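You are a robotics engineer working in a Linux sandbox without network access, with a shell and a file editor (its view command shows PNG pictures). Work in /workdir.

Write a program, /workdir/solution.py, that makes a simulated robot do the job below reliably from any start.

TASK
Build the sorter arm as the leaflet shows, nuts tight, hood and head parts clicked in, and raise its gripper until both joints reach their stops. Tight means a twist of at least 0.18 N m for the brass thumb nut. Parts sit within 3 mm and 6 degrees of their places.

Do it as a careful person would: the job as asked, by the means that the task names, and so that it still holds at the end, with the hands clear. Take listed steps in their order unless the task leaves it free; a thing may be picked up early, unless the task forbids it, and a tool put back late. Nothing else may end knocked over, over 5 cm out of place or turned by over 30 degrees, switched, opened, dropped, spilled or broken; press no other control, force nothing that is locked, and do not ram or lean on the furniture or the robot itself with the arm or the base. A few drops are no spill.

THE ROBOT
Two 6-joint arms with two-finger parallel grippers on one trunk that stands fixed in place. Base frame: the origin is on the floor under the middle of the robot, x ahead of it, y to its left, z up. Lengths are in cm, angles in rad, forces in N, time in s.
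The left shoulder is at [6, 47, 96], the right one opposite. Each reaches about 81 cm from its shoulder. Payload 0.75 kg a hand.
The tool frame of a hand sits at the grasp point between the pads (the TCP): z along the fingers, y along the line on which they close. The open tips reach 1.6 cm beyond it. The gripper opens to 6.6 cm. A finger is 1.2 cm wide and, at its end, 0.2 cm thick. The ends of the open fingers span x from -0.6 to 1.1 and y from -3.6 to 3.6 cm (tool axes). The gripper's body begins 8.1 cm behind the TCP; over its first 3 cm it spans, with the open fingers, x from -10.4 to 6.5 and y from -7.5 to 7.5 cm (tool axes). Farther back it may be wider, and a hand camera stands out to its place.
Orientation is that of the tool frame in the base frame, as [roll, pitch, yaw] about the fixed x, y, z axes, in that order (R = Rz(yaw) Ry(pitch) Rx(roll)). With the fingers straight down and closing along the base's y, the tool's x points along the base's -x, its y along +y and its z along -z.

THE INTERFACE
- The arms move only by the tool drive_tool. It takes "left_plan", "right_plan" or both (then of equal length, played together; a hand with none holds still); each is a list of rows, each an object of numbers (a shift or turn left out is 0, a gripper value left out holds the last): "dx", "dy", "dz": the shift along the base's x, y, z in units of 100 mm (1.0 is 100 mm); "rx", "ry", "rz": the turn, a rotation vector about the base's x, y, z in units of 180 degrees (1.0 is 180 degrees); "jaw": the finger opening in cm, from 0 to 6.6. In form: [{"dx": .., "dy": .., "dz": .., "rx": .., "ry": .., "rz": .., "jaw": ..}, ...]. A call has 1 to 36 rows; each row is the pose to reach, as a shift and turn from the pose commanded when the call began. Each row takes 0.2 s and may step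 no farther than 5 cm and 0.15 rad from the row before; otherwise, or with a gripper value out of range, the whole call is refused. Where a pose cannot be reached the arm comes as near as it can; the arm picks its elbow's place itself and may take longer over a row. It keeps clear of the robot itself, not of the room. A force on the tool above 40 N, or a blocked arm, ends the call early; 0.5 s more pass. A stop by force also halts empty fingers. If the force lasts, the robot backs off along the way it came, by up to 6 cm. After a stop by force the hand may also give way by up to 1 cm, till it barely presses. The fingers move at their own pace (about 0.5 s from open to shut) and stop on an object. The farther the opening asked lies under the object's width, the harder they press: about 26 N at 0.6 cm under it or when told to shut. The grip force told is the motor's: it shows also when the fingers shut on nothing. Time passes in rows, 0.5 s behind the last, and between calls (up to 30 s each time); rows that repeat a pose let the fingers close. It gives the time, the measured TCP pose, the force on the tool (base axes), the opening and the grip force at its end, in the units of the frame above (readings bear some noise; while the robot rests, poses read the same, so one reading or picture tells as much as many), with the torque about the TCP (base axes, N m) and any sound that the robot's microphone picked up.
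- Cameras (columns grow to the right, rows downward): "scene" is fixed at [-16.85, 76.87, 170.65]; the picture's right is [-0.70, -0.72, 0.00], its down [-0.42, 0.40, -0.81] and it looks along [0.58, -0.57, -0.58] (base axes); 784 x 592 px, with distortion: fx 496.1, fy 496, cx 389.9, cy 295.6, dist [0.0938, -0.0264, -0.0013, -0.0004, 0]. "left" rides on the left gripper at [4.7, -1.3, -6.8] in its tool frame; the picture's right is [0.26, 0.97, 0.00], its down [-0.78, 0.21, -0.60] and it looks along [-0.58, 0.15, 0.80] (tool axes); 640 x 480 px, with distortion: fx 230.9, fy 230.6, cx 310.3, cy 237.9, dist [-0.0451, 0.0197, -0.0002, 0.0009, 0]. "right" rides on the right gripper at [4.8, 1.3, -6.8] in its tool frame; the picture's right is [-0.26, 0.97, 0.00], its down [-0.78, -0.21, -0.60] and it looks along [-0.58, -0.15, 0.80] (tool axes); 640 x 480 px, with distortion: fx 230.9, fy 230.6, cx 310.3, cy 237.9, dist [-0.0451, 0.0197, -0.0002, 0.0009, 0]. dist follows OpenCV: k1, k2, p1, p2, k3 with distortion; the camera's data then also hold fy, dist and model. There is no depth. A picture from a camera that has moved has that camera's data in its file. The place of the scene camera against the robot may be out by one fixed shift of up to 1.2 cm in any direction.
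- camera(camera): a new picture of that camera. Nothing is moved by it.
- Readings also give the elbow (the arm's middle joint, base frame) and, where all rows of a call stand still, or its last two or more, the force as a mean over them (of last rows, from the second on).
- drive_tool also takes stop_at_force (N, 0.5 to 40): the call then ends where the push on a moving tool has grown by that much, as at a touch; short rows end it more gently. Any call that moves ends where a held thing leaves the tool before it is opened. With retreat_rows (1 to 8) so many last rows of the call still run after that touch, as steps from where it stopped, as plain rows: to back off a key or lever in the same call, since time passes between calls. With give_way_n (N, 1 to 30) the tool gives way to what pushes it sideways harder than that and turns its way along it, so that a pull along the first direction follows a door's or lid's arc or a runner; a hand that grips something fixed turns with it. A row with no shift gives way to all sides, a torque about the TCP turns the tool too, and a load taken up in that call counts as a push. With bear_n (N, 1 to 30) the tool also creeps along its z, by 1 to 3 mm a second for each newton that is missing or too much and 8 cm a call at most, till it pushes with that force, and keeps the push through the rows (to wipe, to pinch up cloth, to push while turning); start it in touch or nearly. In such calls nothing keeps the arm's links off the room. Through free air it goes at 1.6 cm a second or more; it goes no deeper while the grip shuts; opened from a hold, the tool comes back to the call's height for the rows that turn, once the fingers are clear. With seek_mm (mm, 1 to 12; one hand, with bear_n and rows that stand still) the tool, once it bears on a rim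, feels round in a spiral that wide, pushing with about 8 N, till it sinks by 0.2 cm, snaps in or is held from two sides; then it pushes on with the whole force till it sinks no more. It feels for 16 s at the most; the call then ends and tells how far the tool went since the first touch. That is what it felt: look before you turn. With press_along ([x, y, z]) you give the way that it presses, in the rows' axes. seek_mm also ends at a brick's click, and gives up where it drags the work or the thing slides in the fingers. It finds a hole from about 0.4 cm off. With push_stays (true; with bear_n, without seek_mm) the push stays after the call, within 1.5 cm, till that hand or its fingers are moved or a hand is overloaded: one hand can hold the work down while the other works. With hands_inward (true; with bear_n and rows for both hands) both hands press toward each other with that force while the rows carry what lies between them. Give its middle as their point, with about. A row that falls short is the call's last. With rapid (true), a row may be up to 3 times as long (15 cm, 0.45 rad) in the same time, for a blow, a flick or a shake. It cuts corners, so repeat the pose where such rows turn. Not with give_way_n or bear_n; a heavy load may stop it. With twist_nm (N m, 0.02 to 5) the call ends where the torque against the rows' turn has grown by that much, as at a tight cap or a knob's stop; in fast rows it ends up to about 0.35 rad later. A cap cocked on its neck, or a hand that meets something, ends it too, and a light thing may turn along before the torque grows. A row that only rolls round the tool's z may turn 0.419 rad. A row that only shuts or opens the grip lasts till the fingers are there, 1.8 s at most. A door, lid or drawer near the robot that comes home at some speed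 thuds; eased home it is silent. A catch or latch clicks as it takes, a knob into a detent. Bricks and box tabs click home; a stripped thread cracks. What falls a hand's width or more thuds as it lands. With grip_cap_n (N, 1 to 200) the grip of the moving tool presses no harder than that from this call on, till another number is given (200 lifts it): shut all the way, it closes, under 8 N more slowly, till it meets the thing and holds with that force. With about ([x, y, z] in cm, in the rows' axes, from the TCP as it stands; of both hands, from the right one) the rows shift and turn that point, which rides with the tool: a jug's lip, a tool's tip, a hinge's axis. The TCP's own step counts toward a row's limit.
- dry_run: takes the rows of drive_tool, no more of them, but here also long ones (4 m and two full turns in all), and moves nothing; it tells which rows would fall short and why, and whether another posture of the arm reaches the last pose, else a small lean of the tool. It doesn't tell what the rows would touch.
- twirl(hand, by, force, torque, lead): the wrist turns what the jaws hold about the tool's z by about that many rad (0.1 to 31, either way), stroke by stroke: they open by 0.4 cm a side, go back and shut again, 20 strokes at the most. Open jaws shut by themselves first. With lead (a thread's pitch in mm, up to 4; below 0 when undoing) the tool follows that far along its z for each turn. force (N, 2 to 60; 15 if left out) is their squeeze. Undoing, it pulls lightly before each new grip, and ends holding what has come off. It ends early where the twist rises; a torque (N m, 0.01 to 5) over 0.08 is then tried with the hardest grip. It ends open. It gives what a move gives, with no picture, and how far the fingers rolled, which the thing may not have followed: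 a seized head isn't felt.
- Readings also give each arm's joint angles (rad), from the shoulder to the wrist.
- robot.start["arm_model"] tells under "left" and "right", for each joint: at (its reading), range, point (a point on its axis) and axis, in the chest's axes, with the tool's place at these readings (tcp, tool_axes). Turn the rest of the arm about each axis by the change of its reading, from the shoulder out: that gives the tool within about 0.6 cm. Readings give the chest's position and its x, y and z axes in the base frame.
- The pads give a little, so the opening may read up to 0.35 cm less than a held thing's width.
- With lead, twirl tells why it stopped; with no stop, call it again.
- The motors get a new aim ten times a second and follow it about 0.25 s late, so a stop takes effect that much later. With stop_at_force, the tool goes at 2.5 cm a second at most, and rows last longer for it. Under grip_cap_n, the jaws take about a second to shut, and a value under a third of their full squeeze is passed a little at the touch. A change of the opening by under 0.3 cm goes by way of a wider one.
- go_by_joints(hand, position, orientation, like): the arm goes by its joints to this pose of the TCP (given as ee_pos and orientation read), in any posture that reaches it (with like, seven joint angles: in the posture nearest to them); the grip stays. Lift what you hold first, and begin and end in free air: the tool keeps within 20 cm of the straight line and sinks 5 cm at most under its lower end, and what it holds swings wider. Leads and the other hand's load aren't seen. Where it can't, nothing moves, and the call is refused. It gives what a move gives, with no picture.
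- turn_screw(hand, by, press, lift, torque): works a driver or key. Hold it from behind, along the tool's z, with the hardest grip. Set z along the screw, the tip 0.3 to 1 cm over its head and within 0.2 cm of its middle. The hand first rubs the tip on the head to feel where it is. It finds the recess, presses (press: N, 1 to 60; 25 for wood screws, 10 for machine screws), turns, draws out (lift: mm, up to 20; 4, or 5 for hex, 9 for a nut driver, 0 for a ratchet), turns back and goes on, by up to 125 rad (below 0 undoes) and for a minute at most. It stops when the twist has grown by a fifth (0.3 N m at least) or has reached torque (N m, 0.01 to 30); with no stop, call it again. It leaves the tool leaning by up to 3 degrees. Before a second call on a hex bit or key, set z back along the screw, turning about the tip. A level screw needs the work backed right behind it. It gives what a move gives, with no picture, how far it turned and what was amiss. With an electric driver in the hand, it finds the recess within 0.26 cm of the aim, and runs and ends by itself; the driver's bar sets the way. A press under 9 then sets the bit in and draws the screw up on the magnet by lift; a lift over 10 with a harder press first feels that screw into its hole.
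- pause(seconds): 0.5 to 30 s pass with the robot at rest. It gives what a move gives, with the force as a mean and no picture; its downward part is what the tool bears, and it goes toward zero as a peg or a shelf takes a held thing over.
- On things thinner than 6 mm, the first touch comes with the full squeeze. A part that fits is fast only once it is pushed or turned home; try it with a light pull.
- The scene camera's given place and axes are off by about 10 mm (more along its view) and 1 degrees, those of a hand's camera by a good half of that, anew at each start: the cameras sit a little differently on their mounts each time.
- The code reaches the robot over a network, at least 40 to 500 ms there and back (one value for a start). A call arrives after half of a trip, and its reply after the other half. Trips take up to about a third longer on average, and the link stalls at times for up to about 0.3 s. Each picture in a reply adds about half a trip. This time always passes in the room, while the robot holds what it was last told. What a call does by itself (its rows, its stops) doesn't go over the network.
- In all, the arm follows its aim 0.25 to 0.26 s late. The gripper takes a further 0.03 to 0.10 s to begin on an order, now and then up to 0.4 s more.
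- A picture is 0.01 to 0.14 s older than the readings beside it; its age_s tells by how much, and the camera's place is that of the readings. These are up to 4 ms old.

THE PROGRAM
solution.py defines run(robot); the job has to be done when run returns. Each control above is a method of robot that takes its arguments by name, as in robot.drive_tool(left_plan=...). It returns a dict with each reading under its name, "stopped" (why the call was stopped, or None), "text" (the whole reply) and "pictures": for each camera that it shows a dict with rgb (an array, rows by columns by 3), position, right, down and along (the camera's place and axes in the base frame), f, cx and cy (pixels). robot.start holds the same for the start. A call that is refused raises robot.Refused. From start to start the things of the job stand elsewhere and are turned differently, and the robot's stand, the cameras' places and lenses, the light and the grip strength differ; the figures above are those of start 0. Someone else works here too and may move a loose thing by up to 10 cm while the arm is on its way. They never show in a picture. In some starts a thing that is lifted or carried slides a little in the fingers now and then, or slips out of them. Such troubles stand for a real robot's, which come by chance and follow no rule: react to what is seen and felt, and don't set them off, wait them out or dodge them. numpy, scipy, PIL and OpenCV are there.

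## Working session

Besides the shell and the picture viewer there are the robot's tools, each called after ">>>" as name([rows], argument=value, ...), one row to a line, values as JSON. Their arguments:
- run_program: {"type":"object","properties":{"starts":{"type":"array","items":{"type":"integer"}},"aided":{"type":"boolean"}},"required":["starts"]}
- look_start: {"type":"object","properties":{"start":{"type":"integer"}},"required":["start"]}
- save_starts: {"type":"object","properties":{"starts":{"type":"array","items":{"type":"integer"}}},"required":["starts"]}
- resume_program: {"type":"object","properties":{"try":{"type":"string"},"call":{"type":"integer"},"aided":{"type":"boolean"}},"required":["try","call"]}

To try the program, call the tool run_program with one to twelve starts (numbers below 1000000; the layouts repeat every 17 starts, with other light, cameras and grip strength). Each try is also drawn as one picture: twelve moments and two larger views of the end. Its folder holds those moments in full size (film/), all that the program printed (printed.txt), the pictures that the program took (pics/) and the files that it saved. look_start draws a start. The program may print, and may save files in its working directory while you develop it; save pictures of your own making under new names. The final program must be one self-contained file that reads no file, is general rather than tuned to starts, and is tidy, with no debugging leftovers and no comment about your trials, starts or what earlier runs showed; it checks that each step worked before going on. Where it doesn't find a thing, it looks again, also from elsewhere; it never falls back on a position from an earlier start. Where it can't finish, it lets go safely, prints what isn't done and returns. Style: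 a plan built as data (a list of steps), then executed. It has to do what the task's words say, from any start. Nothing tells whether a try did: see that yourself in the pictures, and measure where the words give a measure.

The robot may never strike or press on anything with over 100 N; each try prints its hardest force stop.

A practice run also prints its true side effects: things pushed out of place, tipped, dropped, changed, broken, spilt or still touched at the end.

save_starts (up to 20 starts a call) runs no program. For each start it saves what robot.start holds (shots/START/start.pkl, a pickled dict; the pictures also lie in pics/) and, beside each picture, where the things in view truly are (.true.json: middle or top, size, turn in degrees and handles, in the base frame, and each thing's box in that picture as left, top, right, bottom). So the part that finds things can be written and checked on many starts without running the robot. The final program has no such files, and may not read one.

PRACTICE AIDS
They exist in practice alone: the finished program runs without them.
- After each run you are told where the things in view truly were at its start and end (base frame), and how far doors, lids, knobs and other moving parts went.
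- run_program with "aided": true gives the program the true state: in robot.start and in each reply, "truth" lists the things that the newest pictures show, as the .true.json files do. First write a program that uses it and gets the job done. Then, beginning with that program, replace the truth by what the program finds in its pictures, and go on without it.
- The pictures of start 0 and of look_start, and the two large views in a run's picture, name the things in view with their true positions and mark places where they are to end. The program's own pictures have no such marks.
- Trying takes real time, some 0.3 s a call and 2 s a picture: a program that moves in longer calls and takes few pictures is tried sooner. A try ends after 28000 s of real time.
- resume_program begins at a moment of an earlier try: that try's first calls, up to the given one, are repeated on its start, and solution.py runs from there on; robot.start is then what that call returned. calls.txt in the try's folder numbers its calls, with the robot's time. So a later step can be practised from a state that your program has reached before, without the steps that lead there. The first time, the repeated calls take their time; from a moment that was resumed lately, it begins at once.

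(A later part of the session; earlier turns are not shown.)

```bash
cd /workdir/dev; awk '$1>=310 && $1<=324 || $1>=355 && $1<=372 || $1>=440 && $1<=500' ../runs/022_start107/notes.txt | grep -v " turn" | cut -c1-150; python show.py 520 022_107:314:full 317:full 464:full
```

```text
312  held 0.84 [-0.2 0.1 0.1|-0.1 0.3 0.0] -0.04
312 MARK 5 held
315   see 0.34 0.84 [0.1 1.0 25.7|-0.1 0.3 -0.2] T[-0.5 2.0 26.5|t1 0.0] F-0
317 TROUBLE large servo 2 in its cradle the base is not where it was
317 MARK 5 trouble
319 MARK 5 held
321   see 0.38 0.82 [-0.5 -0.9 26.7|-0.3 0.2 0.3] T[-0.5 1.0 26.5|t1 0.0] F-1
323 TROUBLE large servo 2 in its cradle the base is not where it was
323 MARK 5 trouble
355   see 0.39 0.82 [-1.9 -0.8 26.7|-0.3 0.2 0.1] T[-2.5 1.0 26.5|t1 0.0] F-1
357 TROUBLE large servo 2 in its cradle the base is not where it was
357 MARK 5 trouble
359 MARK 5 held
361   see 0.35 0.84 [0.1 0.4 26.6|-0.1 0.1 0.2] T[-0.5 2.0 26.5|t1 0.0] F-1
363   see 0.33 0.82 [0.4 0.7 19.4|0.3 -0.1 0.1] T[0.5 2.0 19.5|t1 0.0] F1
368   touch 0.45 0.66 [0.5 1.4 0.8|0.0 1.0 -0.2] T[0.5 2.0 0.5|t1 0.0] F9
372  done 0.90 [0.4 0.7 -0.8|0.6 0.1 0.1] T[0.5 2.0 -0.5|t0 0.0]
372 MARK 6 step
372 strap left -0/30 2.64 
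445  at 0.59 [0.3 0.3 -2.7|0.0 0.1 0.1]
449  at 0.54 [-1.0 0.8 -2.7|-0.1 -0.0 -0.0]
452  at 0.56 [0.9 0.2 -2.9|-0.0 0.0 0.2]
455  held 0.66 [-0.3 0.2 -0.9|-0.4 -0.9 -0.1] -0.09
455 MARK 8 held
457   see 0.73 0.40 [-0.6 -1.1 2.5|-1.9 1.9 0.3] T[0.0 -1.2 3.0|t3 4.0] F-0
461   see 0.73 0.41 [-0.5 -0.6 0.5|-0.8 1.2 -0.1] T[0.0 -0.2 1.0|t1 4.0] F0
465   see 0.74 0.39 [-0.2 0.3 10.0|-0.1 0.2 -0.1] T[0.0 0.8 11.0|t2 4.0] F0
467   touch 0.76 0.42 [-0.0 -0.3 -0.2|-0.6 1.0 -0.4] T[0.0 -0.2 0.0|t0 4.0] F8
467   on q6 2.55 tw -0.022 gap 2.44 [-1.30 2.00 7.70] [-0.96 -0.43 14.55]
468   first q6 1.47 tw 0.085 gap 2.53 [2.30 -1.20 7.80] [-1.08 1.39 12.38]
469   first q6 0.37 tw 0.023 gap 2.50 [-4.30 1.50 -0.70] [0.35 1.95 12.70]
470   first q6 -0.73 tw 0.075 gap 2.41 [2.70 -1.60 3.20] [1.67 0.98 10.81]
471   first q6 -1.83 tw 0.072 gap 2.46 [6.00 -3.10 -0.20] [1.30 -0.30 9.14]
472   first q6 -2.19 tw 0.048 gap 2.46 [4.70 -3.10 -3.30] [1.15 -0.60 8.79]
473   touch 0.59 0.61 [0.9 -0.7 -0.3|-1.8 -1.3 -0.5] T[0.0 -0.2 0.0|t0 3.0] F-3
474   relaxed q6 -2.19 tw 0.002 gap 2.46 [5.70 -3.50 -3.20] [1.15 -0.51 8.89]
475   pulled q6 -2.19 tw 0.052 gap 2.46 [-4.60 2.80 -16.90] [-0.65 -4.41 9.70]
476   touch 0.58 0.59 [0.9 -1.1 -0.4|-2.9 -1.0 -1.1] T[0.2 0.3 0.0|t0 2.0] F-17
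479 MARK 9 step
479 spin left 9.00
482  done 0.57 [-0.2 -0.2 4.5|0.1 -0.0 -0.0] T[0.2 0.3 5.5|t0 2.0]
485   shut q6 2.20 tw -0.058 gap 2.52 [0.80 -0.60 -0.60] [0.27 -0.70 10.88]
489  done 0.56 [-0.1 -0.2 4.6|0.1 0.1 -0.0] T[0.2 0.3 5.5|t0 2.0]
493   shut q6 2.20 tw -0.026 gap 2.55 [-3.30 1.70 -7.00] [-1.93 -0.79 13.85]
494   roll q6 0.01 tw 0.068 gap 2.45 [1.20 0.90 2.80] [0.56 1.23 14.52]
495   roll q6 -2.19 tw 0.030 gap 2.55 [3.60 -1.10 3.60] [0.32 -1.96 14.35]
498  done 0.59 [0.5 -0.0 4.9|0.1 0.0 -0.1] T[0.2 0.3 4.5|t0 -3.0]Traceback (most recent call last):
  File "/workdir/dev/show.py", line 9, in <module>
    fs=[f for f in F if f['n']==n]; d=picdata(run,n); pic=Picture(d)
                                      ~~~~~~~^^^^^^^
  File "/workdir/dev/lib.py", line 124, in picdata
    f=picfiles(run)[n]
      ~~~~~~~~~~~~~^^^
KeyError: 314
```

View /workdir/v/a.png

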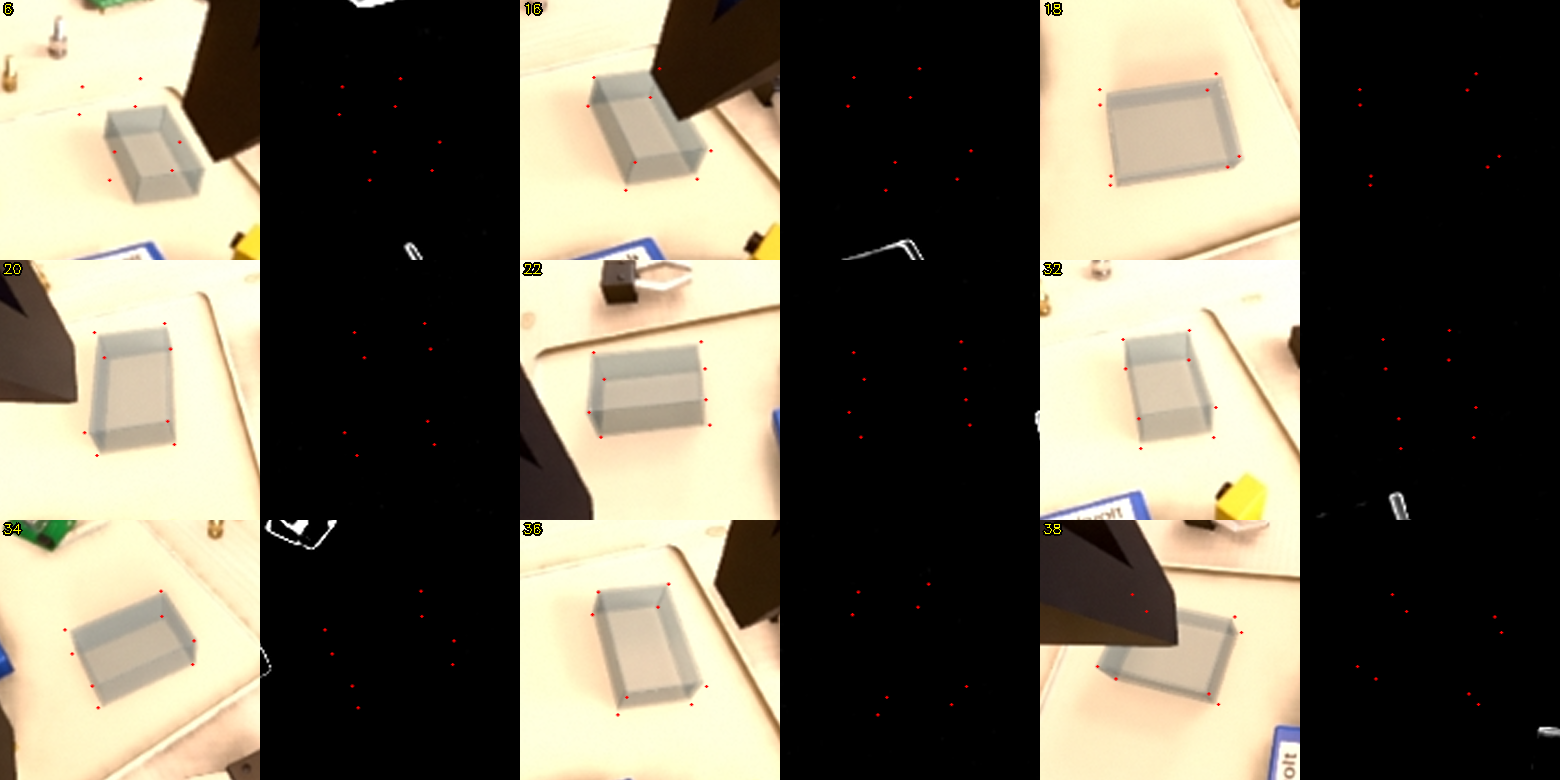

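```bash
cd /workdir && ls && wc -l src/* && cat mk.sh && cat src/a_kin.py src/b_solid.py
```

```text
__pycache__
dev
mk.sh
pics
runs
shots
solution.py
src
src_bak1
src_bak2
start0
v
   143 src/a_kin.py
   140 src/b_solid.py
   193 src/c_models.py
   221 src/d_vision.py
   228 src/e_arm.py
   369 src/f_world.py
   322 src/g_plan.py
   496 src/h_skills.py
    52 src/i_main.py
  2164 total
#!/bin/bash
# usage: [R=run:call] mk.sh <letters> <dev files...>
cd /workdir; L=$1; shift
cat $(for c in $(echo $L | fold -w1); do ls src/${c}_*.py; done) dev/log.py dev/aid.py $(for f in "$@"; do echo dev/$f.py; done) > solution.py
if [ -n "$R" ]; then echo "_RESUME_AT = ${R#*:}; _RESUME = '$(base64 -w0 runs/${R%:*}/ck/${R#*:}.pkl)'" >> solution.py; else echo "_RESUME = None" >> solution.py; fi
python -m py_compile solution.py && wc -l solution.py
import functools
import itertools
import math
from collections import Counter
from dataclasses import dataclass, replace

import cv2
import numpy as np
from scipy.spatial import cKDTree
from scipy.spatial.transform import Rotation

DEG = math.pi / 180
UP = np.array([0, 0, 1.0])
DOWN = np.diag([-1.0, 1.0, -1.0])


# ---------------------------------------------------------------- rigid motions

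def rot(vector):
    """Rotation matrix of a rotation vector."""
    return cv2.Rodrigues(np.asarray(vector, float).reshape(3, 1).copy())[0]


def rotvec(matrix):
    return Rotation.from_matrix(matrix[:3, :3]).as_rotvec()


def rot_x(a):
    c, s = math.cos(a), math.sin(a)
    return np.array([[1, 0, 0], [0, c, -s], [0, s, c]])


def rot_y(a):
    c, s = math.cos(a), math.sin(a)
    return np.array([[c, 0, s], [0, 1, 0], [-s, 0, c]])


def rot_z(a):
    c, s = math.cos(a), math.sin(a)
    return np.array([[c, -s, 0], [s, c, 0], [0, 0, 1]])


def pose(place=(0, 0, 0), axes=None):
    result = np.eye(4)
    result[:3, 3] = place
    if axes is not None:
        result[:3, :3] = axes
    return result


def inv(frame):
    return pose(-frame[:3, :3].T @ frame[:3, 3], frame[:3, :3].T)


def apply(frame, points):
    return np.asarray(points, float) @ frame[:3, :3].T + frame[:3, 3]


def shifted(frame, by):
    return pose(frame[:3, 3] + by, frame[:3, :3])


def raised(frame, height):
    return shifted(frame, height * UP)


def nudged(frame, step):
    """The frame shifted by step[:3] and turned about its own origin by step[3:] (outer axes)."""
    return pose(frame[:3, 3] + step[:3], rot(step[3:]) @ frame[:3, :3])


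def difference(frame, reference):
    """The step that nudges reference into frame."""
    return np.r_[frame[:3, 3] - reference[:3, 3], rotvec(frame[:3, :3] @ reference[:3, :3].T)]


def yaw_of(frame):
    return math.atan2(frame[1, 0], frame[0, 0])


def tilt_of(frame):
    return math.acos(max(-1.0, min(1.0, frame[2, 2])))


def norm(vector):
    return float(np.linalg.norm(vector))


def unit(vectors):
    vectors = np.asarray(vectors, float)
    return vectors / np.maximum(np.linalg.norm(vectors, axis=-1, keepdims=True), 1e-12)


# ---------------------------------------------------------------- arm kinematics

UPPER_ARM, ELBOW_SKEW, FOREARM, HAND = 30.594, 0.1974, 30.0, 20.0
JOINT_LOW = np.array([-3.05, -1.81, 0.04, -3.05, -1.83, -3.05])
JOINT_HIGH = np.array([3.05, 1.22, 2.68, 3.05, 2.19, 3.05])


class Chain:
    """Waist, shoulder, elbow and a three-joint wrist; the left arm mirrors the right one."""

    def __init__(self, shoulder, sign):
        self.shoulder = np.array(shoulder, float)
        self.sign = sign

    def links(self, q):
        """Tool pose, and a point on each joint's axis and that axis."""
        s = self.sign
        waist = rot_z(s * q[0])
        elbow = self.shoulder + UPPER_ARM * waist @ rot_y(q[1] + ELBOW_SKEW)[:, 2]
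        forearm = waist @ rot_y(q[1] + q[2]) @ rot_z(s * q[3])
        wrist = elbow + FOREARM * forearm[:, 2]
        hand = forearm @ rot_y(q[4]) @ rot_z(s * q[5])
        points = np.array([self.shoulder, self.shoulder, elbow, wrist, wrist, wrist])
        axes = np.array([s * waist[:, 2], waist[:, 1], waist[:, 1], s * forearm[:, 2], forearm[:, 1], s * hand[:, 2]])
        return pose(wrist + HAND * hand[:, 2], hand), points, axes

    def forward(self, q):
        return self.links(q)[0]

    def jacobian(self, q):
        tool, points, axes = self.links(q)
        return np.c_[np.cross(axes, tool[:3, 3] - points), axes].T

    def stretch(self, tool):
        """Distance from the shoulder to the wrist."""
        return norm(tool[:3, 3] - HAND * tool[:3, 2] - self.shoulder)

    def inverse(self, tool, near=None):
        """Joint angles with the elbow up and the wrist bent forward; out of reach the arm points at the place."""
        x, y, z = tool[:3, 3] - HAND * tool[:3, 2] - self.shoulder
        span = min(math.sqrt(x * x + y * y + z * z), UPPER_ARM + FOREARM - 1e-6)
        bend = math.acos(max(-1.0, (span ** 2 - UPPER_ARM ** 2 - FOREARM ** 2) / (2 * UPPER_ARM * FOREARM)))
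        lean = math.atan2(math.hypot(x, y), z) - math.atan2(FOREARM * math.sin(bend), UPPER_ARM + FOREARM * math.cos(bend))
        heading = math.atan2(y, x)
        m = (rot_z(heading) @ rot_y(lean + bend)).T @ tool[:3, :3]
        q = np.array([self.sign * heading, lean - ELBOW_SKEW, bend + ELBOW_SKEW, self.sign * math.atan2(m[1, 2], m[0, 2]),
                      math.acos(min(1.0, max(-1.0, m[2, 2]))), self.sign * math.atan2(m[2, 1], -m[2, 0])])
        if near is not None:
            q[[3, 5]] += 2 * math.pi * np.round((near - q)[[3, 5]] / (2 * math.pi))
        return q


# ---------------------------------------------------------------- solids made of convex pieces

NOTHING, PLAIN, METAL, WOOD, ORANGE, BRASS, BLACK, WHITE, BLUE, GREEN, YELLOW, RED, GLASS, FINGER, HOLE, KNURL = range(16)


def rectangle(x, y, z):
    return np.array([(x[0], y[0], z), (x[1], y[0], z), (x[1], y[1], z), (x[0], y[1], z)], float)


def box(material, x, y, z):
    """A piece is (material, one end's outline, the other end's outline, whether its sides are round).
    A single number for x or y is half the width about zero."""
    x, y = [(-a, a) if np.isscalar(a) else a for a in (x, y)]
    return material, rectangle(x, y, z[0]), rectangle(x, y, z[1]), False


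def bevelled(material, x, y, height, bevel):
    def level(inset, z):
        a, b, c = x - inset, y - inset, bevel - 0.5 * inset
        return np.array([(a, b - c, z), (a - c, b, z), (c - a, b, z), (-a, b - c, z),
                         (-a, c - b, z), (c - a, -b, z), (a - c, -b, z), (a, c - b, z)])
    levels = level(bevel, 0), level(0, bevel), level(0, height - bevel), level(bevel, height)
    return [(material, low, high, False) for low, high in zip(levels, levels[1:])]


def slab(material, outline, axis, span):
    """A convex outline in the two other axes, drawn out along one axis."""
    return material, *[np.insert(np.array(outline, float), axis, level, axis=1) for level in span], False


def rod(material, start, end, radius, sides=16):
    start, end = np.array(start, float), np.array(end, float)
    along = unit(end - start)
    first = unit(np.cross(along, (0, 1, 0) if abs(along[1]) < 0.9 else (1, 0, 0)))
    angles = np.arange(sides)[:, None] * 2 * math.pi / sides
    ring = (np.cos(angles) * first + np.sin(angles) * np.cross(along, first)) / math.cos(math.pi / sides) ** 0.67
    return material, start + radius * ring, end + radius * ring, True


def peg(material, x, y, z, radius, sides=16):
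    return rod(material, (x, y, z[0]), (x, y, z[1]), radius, sides)


def moved(frame, pieces):
    return [(material, apply(frame, a), apply(frame, b), smooth) for material, a, b, smooth in pieces]


class Solid:
    def __init__(self, pieces):
        self.pieces = pieces
        corners, normals, anchors, edges, starts = [], [], [], [], []
        for index, (_, a, b, smooth) in enumerate(pieces):
            n, v, f = len(a), len(corners), len(normals)
            middle = (a.mean(0) + b.mean(0)) / 2
            sides = np.cross(np.roll(b, -1, 0) - a, b - np.roll(a, -1, 0))
            caps = [np.cross(e - e.mean(0), np.roll(e, -1, 0) - e.mean(0)).sum(0) for e in (a, b)]
            points = np.r_[a, a[:1], b[:1]]
            outward = unit(np.r_[sides, caps])
            outward *= np.sign(((points - middle) * outward).sum(1))[:, None]
            starts.append(f)
            corners += [*a, *b]
            normals += list(outward)
            anchors += list(points)
            for i in range(n):
                j = (i + 1) % n
                edges += [(v + i, v + j, f + i, f + n, index, 0), (v + n + i, v + n + j, f + i, f + n + 1, index, 0),
                          (v + j, v + n + j, f + i, f + j, index, smooth)]
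        self.corners, self.normals, self.edges = np.array(corners), np.array(normals), np.array(edges, int)
        self.offsets = (self.normals * anchors).sum(1)
        self.starts = np.array(starts)
        self.counts = np.diff(np.r_[self.starts, len(normals)])
        self.materials = np.array([p[0] for p in pieces])
        clouds = [np.r_[p[1], p[2]] for p in pieces]
        self.middles = np.array([(c.min(0) + c.max(0)) / 2 for c in clouds])
        self.radii = np.array([np.linalg.norm(c - m, axis=1).max() for c, m in zip(clouds, self.middles)])
        self.low, self.high = self.corners.min(0), self.corners.max(0)

    def planes(self, index):
        span = slice(self.starts[index], self.starts[index] + self.counts[index])
        return self.normals[span], self.offsets[span]

    def cast(self, origin, rays):
        """Distance along each unit ray to the first piece that it meets, and that piece (-1: none)."""
        depth, piece = np.full(len(rays), np.inf), np.full(len(rays), -1)
        to = self.middles - origin
        along = rays @ to.T
        near = (to * to).sum(1) - along * np.abs(along) < self.radii ** 2
        for index in np.flatnonzero(near.any(0)):
            chosen = np.flatnonzero(near[:, index])
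            normals, offsets = self.planes(index)
            rate = normals @ rays[chosen].T
            reach = (offsets - normals @ origin)[:, None] / np.where(rate == 0, 1e-12, rate)
            enter = np.where(rate < 0, reach, 0).max(0)
            hit = (enter < np.where(rate >= 0, reach, np.inf).min(0)) & (enter < depth[chosen])
            depth[chosen[hit]], piece[chosen[hit]] = enter[hit], index
        return depth, piece

    def distance(self, points, within=3.0):
        """How far each point lies outside the solid (a lower bound, at most within)."""
        result = np.full(len(points), float(within))
        close = np.flatnonzero(((points > self.low - within) & (points < self.high + within)).all(1))
        if len(close):
            points = points[close]
            square = (points ** 2).sum(1)[:, None] - 2 * points @ self.middles.T + (self.middles ** 2).sum(1)
            near = square < (self.radii + within) ** 2
            for index in np.flatnonzero(near.any(0)):
                chosen = np.flatnonzero(near[:, index])
                normals, offsets = self.planes(index)
                gap = (normals @ points[chosen].T - offsets[:, None]).max(0)
                result[close[chosen]] = np.minimum(result[close[chosen]], gap)
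        return result

    def points(self):
        """Points along all edges and in the middle of each piece, for clearance checks."""
        spacing = 0.6
        a, b = self.corners[self.edges[:, 0]], self.corners[self.edges[:, 1]]
        counts = np.ceil(np.linalg.norm(b - a, axis=1) / spacing).astype(int) + 1
        points = np.concatenate([np.linspace(p, q, n) for p, q, n in zip(a, b, counts)])
        return np.r_[self.middles, points[np.unique(np.round(points / (0.6 * spacing)), axis=0, return_index=True)[1]]]


def gap_between(solid, frame, other, within):
    """The clearance (at most within) between a solid at that pose in the other's frame, and the other."""
    corners = apply(frame, solid.corners)
    if (corners.min(0) > other.high + within).any() or (corners.max(0) < other.low - within).any():
        return within
    return min(other.distance(apply(frame, solid.points), within).min(), solid.distance(apply(inv(frame), other.points), within).min())


def cast_all(things, rays):
    """things: (solid, pose in the camera's frame). Gives depth, material and the number of the thing."""
    depth, material, which = np.full(len(rays), np.inf), np.zeros(len(rays), int), np.full(len(rays), -1)
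    for number, (solid, frame) in enumerate(things):
        reach, piece = solid.cast(inv(frame)[:3, 3], rays @ frame[:3, :3])
        nearer = reach < depth
        depth[nearer], material[nearer], which[nearer] = reach[nearer], solid.materials[piece[nearer]], number
    return depth, material, which
```

```bash
cd /workdir && cat src/c_models.py
```

```text
# ---------------------------------------------------------------- the hand, the kit's base and its parts

def finger_pieces():
    def wedge(outline, thickness):
        inner = np.array([(x, 0.1 * (TIP - z), z) for x, z in outline])
        return FINGER, inner, inner + [(0, thickness(z), 0) for _, z in outline], False
    return [wedge([(0.03, TIP), (1.03, TIP), (2.16, -3.9), (-2.41, -5.1)], lambda z: 0.165 + 0.318 * (TIP - z)),
            wedge([(1.9, -3.55), (2.69, -4.26), (2.93, -4.7), (2.93, -5.1), (2.64, -5.55), (2.08, -5.75), (-1.8, -5.8),
                   (-2.26, -5.55), (-2.41, -5.1)], lambda z: 1.87),
            box(FINGER, (-1.71, 2.08), (0.76, 2.6), (-8.1, -5.8))]


@functools.lru_cache(maxsize=64)
def fingers(gap):
    one = moved(pose((0, gap / 2, 0)), finger_pieces())
    return Solid(one + moved(pose(axes=np.diag([1, -1, 1])), one))


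@functools.lru_cache(maxsize=64)
def padded_fingers(gap):
    return Solid(fingers(gap).pieces + [box(FINGER, 0.6, (s * gap / 2, s * (gap / 2 + 0.2)), (0, TIP)) for s in (1, -1)])


TIP, WIDE_OPEN = 1.6, 6.6
HAND_BODY = Solid([box(FINGER, (-1.9, 2.4), 7.6, (-11.2, -8.1)), box(FINGER, (4.2, 6.5), 2.2, (-9.6, -7.0)),
                   box(FINGER, (1.7, 6.0), 2.0, (-13.5, -9.6)), box(FINGER, (-7.0, 1.7), 1.8, (-15.0, -11.2)),
                   slab(FINGER, [(-8.4, -10.0), (-10.4, -10.4), (-12.7, -13.0), (-11.0, -15.5), (-6.3, -15.0), (-6.3, -11.4)], 1, (-2.4, 2.4)),
                   peg(FINGER, 0, 0, (-24, -15), 4.2, 8)])


def wall(axis, inner, outward, span, z, thickness=0.27):
    """A pocket's wall with its lead-in."""
    outer = inner + outward * thickness
    return slab(ORANGE, [(inner, z[0]), (outer, z[0]), (outer, z[1] - 0.08), (inner + outward * 0.255, z[1]), (inner, z[1] - 0.24)],
                axis, span)


def pocket(x, y, half_x, half_y, z):
    return [piece for s in (1, -1) for piece in (wall(1, x + s * half_x, s, (y - half_y - 0.27, y + half_y + 0.27), z),
                                                 wall(0, y + s * half_y, s, (x - half_x - 0.27, x + half_x + 0.27), z))]


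# The base's frame: origin under the middle of its board, FEET above the desk; x toward the head, z up.
DESK, FEET = 75.0, 0.6
BOARD_TOP, DECK_TOP, POST_TOP, HEAD_TOP = 1.5, 6.7, 9.25, 9.2
TURRET_X, ARM_Y, POST_X, POST_Y, PAD_X, FRONT_Y = -8.75, 1.0, 5.25, 5.82, 2.29, -6.0
SHOULDER_PIVOT, ELBOW_PIVOT = np.array([TURRET_X, ARM_Y, 10.2]), np.array([1.25, ARM_Y, 18.6])
JOINT_RANGES, HEAD_MIDDLE = np.array([30, 25]) * DEG, np.array([13.5, ARM_Y, 10.0])
TUBE_AXIS, TUBE_RADIUS = unit((0.62, 0, -0.785)), 0.95


def base_pieces():
    x, y = TURRET_X, ARM_Y
    pieces = [box(WOOD, 18.25, 9, (0, BOARD_TOP)), box(WOOD, (12, 13.9), (y - 1, y + 1), (BOARD_TOP, HEAD_TOP - 0.4)),
              box(METAL, (x - 4.4, x + 4.4), (y - 4.66, y + 4.66), (DECK_TOP - 0.4, DECK_TOP)),
              peg(PLAIN, x, y, (BOARD_TOP, DECK_TOP - 0.4), 4.0),
              box(ORANGE, (PAD_X - 3.31, PAD_X + 3.31), (FRONT_Y - 2.11, FRONT_Y + 2.11), (BOARD_TOP, 1.9)),
              *pocket(-15.35, 0, 1.09, 2.1, (BOARD_TOP, 3.4)), *pocket(11.76, FRONT_Y, 3.53, 1.77, (BOARD_TOP, 2.31))]
    for s in (1, -1):
        pieces += [box(METAL, (x - 6.02, x + 6.02), (y + s * 4.66, y + s * 7.82), (DECK_TOP - 0.4, DECK_TOP)),
                   wall(0, y + s * 7.49, s, (x - 2.57, x + 2.57), (DECK_TOP, 7.43), 0.32),
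                   slab(PLAIN, [(x - 2.7, DECK_TOP), (x + 2.7, DECK_TOP), (x + 2, 11.5), (x + 1, 12.6), (x, 12.85), (x - 1, 12.6),
                                (x - 2, 11.5)], 1, (y + s * 1.9, y + s * 2.25)),
                   peg(BRASS, PAD_X + s * 2.5, FRONT_Y + s * 1.2, (1.9, 2.4), 0.34, 10),
                   peg(BRASS, PAD_X + s * 2.5, FRONT_Y + s * 1.2, (2.4, 2.87), 0.17, 10)]
        for u, top in ((-1, 10.5), (1, 10.1)):
            pieces += [wall(1, x + u * 2.57, u, (y + s * near, y + s * far), (DECK_TOP, 7.92), 0.49)
                       for near, far in ((4.24, 7.52), (3.02, 3.71))]
            pieces += [peg(METAL, x + u * POST_X, y + s * POST_Y, (DECK_TOP, POST_TOP), 0.6),
                       peg(METAL, x + u * POST_X, y + s * POST_Y, (POST_TOP, top), 0.29, 10)]
    return pieces


def upper_arm_pieces():
    outline = [(TURRET_X - 1.6, 10), (TURRET_X + 1, 8.9), (2.5, 17.5), (2.9, 18.9), (1.9, 20.1), (0.3, 19.8), (TURRET_X - 1.1, 11.4)]
    return [slab(PLAIN, outline, 1, (ARM_Y + s * 1.4, ARM_Y + s * 1.85)) for s in (1, -1)]


def forearm_pieces():
    pieces = [rod(PLAIN, ELBOW_PIVOT - 1.3 * TUBE_AXIS, ELBOW_PIVOT + 11.2 * TUBE_AXIS, 1.15),
              box(METAL, (6.9, 18.05), (ARM_Y - 1.9, ARM_Y + 1.9), (HEAD_TOP - 0.4, HEAD_TOP))]
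    pieces += [box(PLAIN, (7.2, 8.9), (ARM_Y + s * 1.2, ARM_Y + s * 1.5), (HEAD_TOP, 11.1)) for s in (1, -1)]
    for x, half_x, half_y in ((10.6, 0.78, 1.53), (13.21, 0.73, 1.34), (16.23, 1.33, 1.63)):
        pieces += pocket(x, ARM_Y, half_x, half_y, (HEAD_TOP, 9.88))
    return pieces


def lifted(shares):
    """How the upper arm and the forearm have moved once their joints have gone these shares of the way to their stops."""
    upper, fore = (pose(pivot) @ pose(axes=rot_y(-angle)) @ pose(-pivot)
                   for pivot, angle in zip((SHOULDER_PIVOT, ELBOW_PIVOT), shares * JOINT_RANGES))
    return upper, upper @ fore


def base_solid(shares):
    upper, fore = lifted(shares)
    return Solid(base_pieces() + moved(upper, upper_arm_pieces()) + moved(fore, forearm_pieces()))


BASE = base_solid(0)


# A part's frame: origin under the middle of its body, z up, x and y as the base's when it is in place.
def banded_servo(x, y, band, levels, ears, label):
    return [box(material, x, y, z) for material, z in zip((BLACK, band, BLACK), zip(levels, levels[1:]))] + [
        box(BLACK, *ears), box(METAL, x + 0.01, *label)]


def claw_pieces():
    outlines = ([(1.3, 0.63), (1.3, 1.35), (3.6, 2.09), (3.6, 1.41)], [(5.75, 0.42), (5.75, 0.77), (3.6, 2.09), (3.6, 1.41)])
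    return [box(BLACK, 1.27, 1.54, (0, 2.1))] + [
        slab(METAL, np.array(outline) * (1, s), 2, (1.0, 1.7)) for outline in outlines for s in (1, -1)]


SHAPES = {
    'battery': bevelled(BLUE, 3.5, 1.68, 2.0, 0.14) + [box(WHITE, 2.63, 1.23, (1.9, 2.01))],
    'turret servo': banded_servo(0.99, 2.0, RED, (0, 0.9, 2.56, 3.65), (0.84, 2.7, (2.78, 3.03)), (1.44, (1.0, 2.3))) + [
        peg(WHITE, 0, 1.0, (4.1, 4.6), 1.15), peg(WHITE, 0, 1.0, (4.6, 6.0), 0.72)],
    'large servo': [box(BLACK, 2.49, 2.19, (0, 2.5)), box(BLACK, 3.3, (1.13, 1.41), (0.22, 2.28)),
                    box(WHITE, 1.8, (-0.91, 0.6), (2.4, 2.51)), rod(METAL, (1.27, 2.6, 1.25), (1.27, 2.98, 1.25), 1.0)],
    'strap': [box(ORANGE, 6.2, 0.89, (0, 0.6))] + [peg(HOLE, s * POST_X, 0, (0.5, 0.605), 0.37, 10) for s in (1, -1)],
    'thumb nut': [peg(BRASS, 0, 0, (1.3, 1.405), 1.26, 24), peg(KNURL, 0, 0, (0.3, 1.4), 1.27, 24), peg(HOLE, 0, 0, (1.3, 1.41), 0.35, 10)],
    'servo board': [box(GREEN, 3.0, 1.79, (0, 0.16)), box(METAL, 0.9, 0.79, (0.16, 1.6)),
                    box(BLUE, (-2.81, -1.91), (0.02, 1.61), (0.16, 1.03)), box(BLACK, (1.41, 2.78), (-1.6, -0.96), (0.16, 0.9))] + [
        peg(HOLE, s * 2.5, s * 1.19, (0.06, 0.165), 0.23, 8) for s in (1, -1)],
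    'hood': [box(GLASS, 3.6, 2.4, (0, 3.0))],
    'wrist servo': banded_servo(0.75, 1.48, BLUE, (0, 0.66, 1.97, 2.65), (0.61, 1.8, (2.02, 2.22)), (1.07, (0.75, 1.76))) + [
        peg(WHITE, 0, 0.74, (2.95, 3.2), 0.65)],
    'wrist camera': [box(YELLOW, 0.68, 1.28, (0, 4.38)), rod(HOLE, (0.68, 0, 3.4), (1.25, 0, 3.4), 0.56)],
    'claw': claw_pieces(),
}


@dataclass(frozen=True)
class Grip:
    """Where a part may be pinched: the closing line's yaw (degrees), the width there and spots for the fingertips."""
    yaws: tuple
    width: float
    spots: tuple
    lean: int = 45
    cost: float = 0.0
    play: float = 0.2


class Kind:
    """A kind of part. It looks and fits the same after 1 / folds of a turn; it is spotted by its colour."""

    def __init__(self, name, colour, folds, grips, number=1):
        self.name, self.colour, self.folds, self.grips, self.number = name, colour, folds, grips, number
        self.solid = Solid(SHAPES[name])
        self.core = self.solid.middles[self.solid.materials == colour][0]
        self.radius = float(np.linalg.norm(self.solid.corners - self.core, axis=1).max())


KINDS = {kind.name: kind for kind in (
    Kind('battery', BLUE, 2, [Grip((90,), 3.36, ((0, 0, 1.0),))]),
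    Kind('turret servo', BLACK, 1, [Grip((0, 45, 90, 135), 1.44, ((0, 1.0, 5.15),), play=0.85)]),
    Kind('large servo', BLACK, 1, [Grip((0,), 4.98, ((0, -0.3, 1.4), (0, -1.0, 1.4), (0, -1.6, 1.4)))], number=2),
    Kind('strap', ORANGE, 2, [Grip((90,), 1.78, ((0, 0, 0.08),), lean=30)], number=2),
    Kind('thumb nut', BRASS, 36, [Grip((0, 30, 60, 90, 120, 150), 2.54, ((0, 0, 0.3),), lean=15)], number=2),
    Kind('servo board', GREEN, 1, [Grip((0,), 1.8, ((0, 0, 0.5),)), Grip((90,), 1.58, ((0, 0, 0.5),))]),
    Kind('hood', GLASS, 2, [Grip((90,), 4.8, tuple((x, 0, 2.0) for x in (0, -2.0, 2.0, -2.7, 2.7)))]),
    Kind('wrist servo', BLACK, 1, [Grip((0,), 1.5, ((0, 0, 1.2),)), Grip((90,), 3.6, ((0, 0, 1.4),), cost=1.0)]),
    Kind('wrist camera', YELLOW, 1, [Grip((90,), 2.56, ((0, 0, 2.4),))]),
    Kind('claw', BLACK, 1, [Grip((90,), 3.08, ((0, 0, 0.9),))]))}


@dataclass(frozen=True)
class Seat:
    """A part's place on the base; entry is the height above it at which the part meets its guide."""
    kind: str
    place: tuple
    entry: float
    yaw: float = 0.0
    threaded: bool = False
    clicks: bool = False

    @property
    def frame(self):
        return pose(self.place, rot_z(self.yaw * DEG))


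BATTERY_BAY = Seat('battery', (11.76, FRONT_Y, BOARD_TOP), 0.81)
TURRET_POCKET = Seat('turret servo', (-15.35, 0, BOARD_TOP), 1.9)
CRADLES = [Seat('large servo', (TURRET_X, ARM_Y + s * 5.25, DECK_TOP), 1.22, 90 + s * 90) for s in (1, -1)]
STRAP_POSTS = [Seat('strap', (TURRET_X, ARM_Y + s * POST_Y, POST_TOP), 1.25) for s in (1, -1)]
STUDS = [Seat('thumb nut', (TURRET_X - POST_X, ARM_Y + s * POST_Y, POST_TOP + 0.6), 0.65, threaded=True) for s in (1, -1)]
BOARD_PINS = Seat('servo board', (PAD_X, FRONT_Y, 2.4), 0.47)
HOOD_PAD = Seat('hood', (PAD_X, FRONT_Y, BOARD_TOP), 2.5, clicks=True)
HEAD_POCKETS = [Seat(kind, (x, ARM_Y, HEAD_TOP), 0.68, clicks=True)
                for kind, x in (('wrist servo', 10.6), ('wrist camera', 13.21), ('claw', 16.23))]
```

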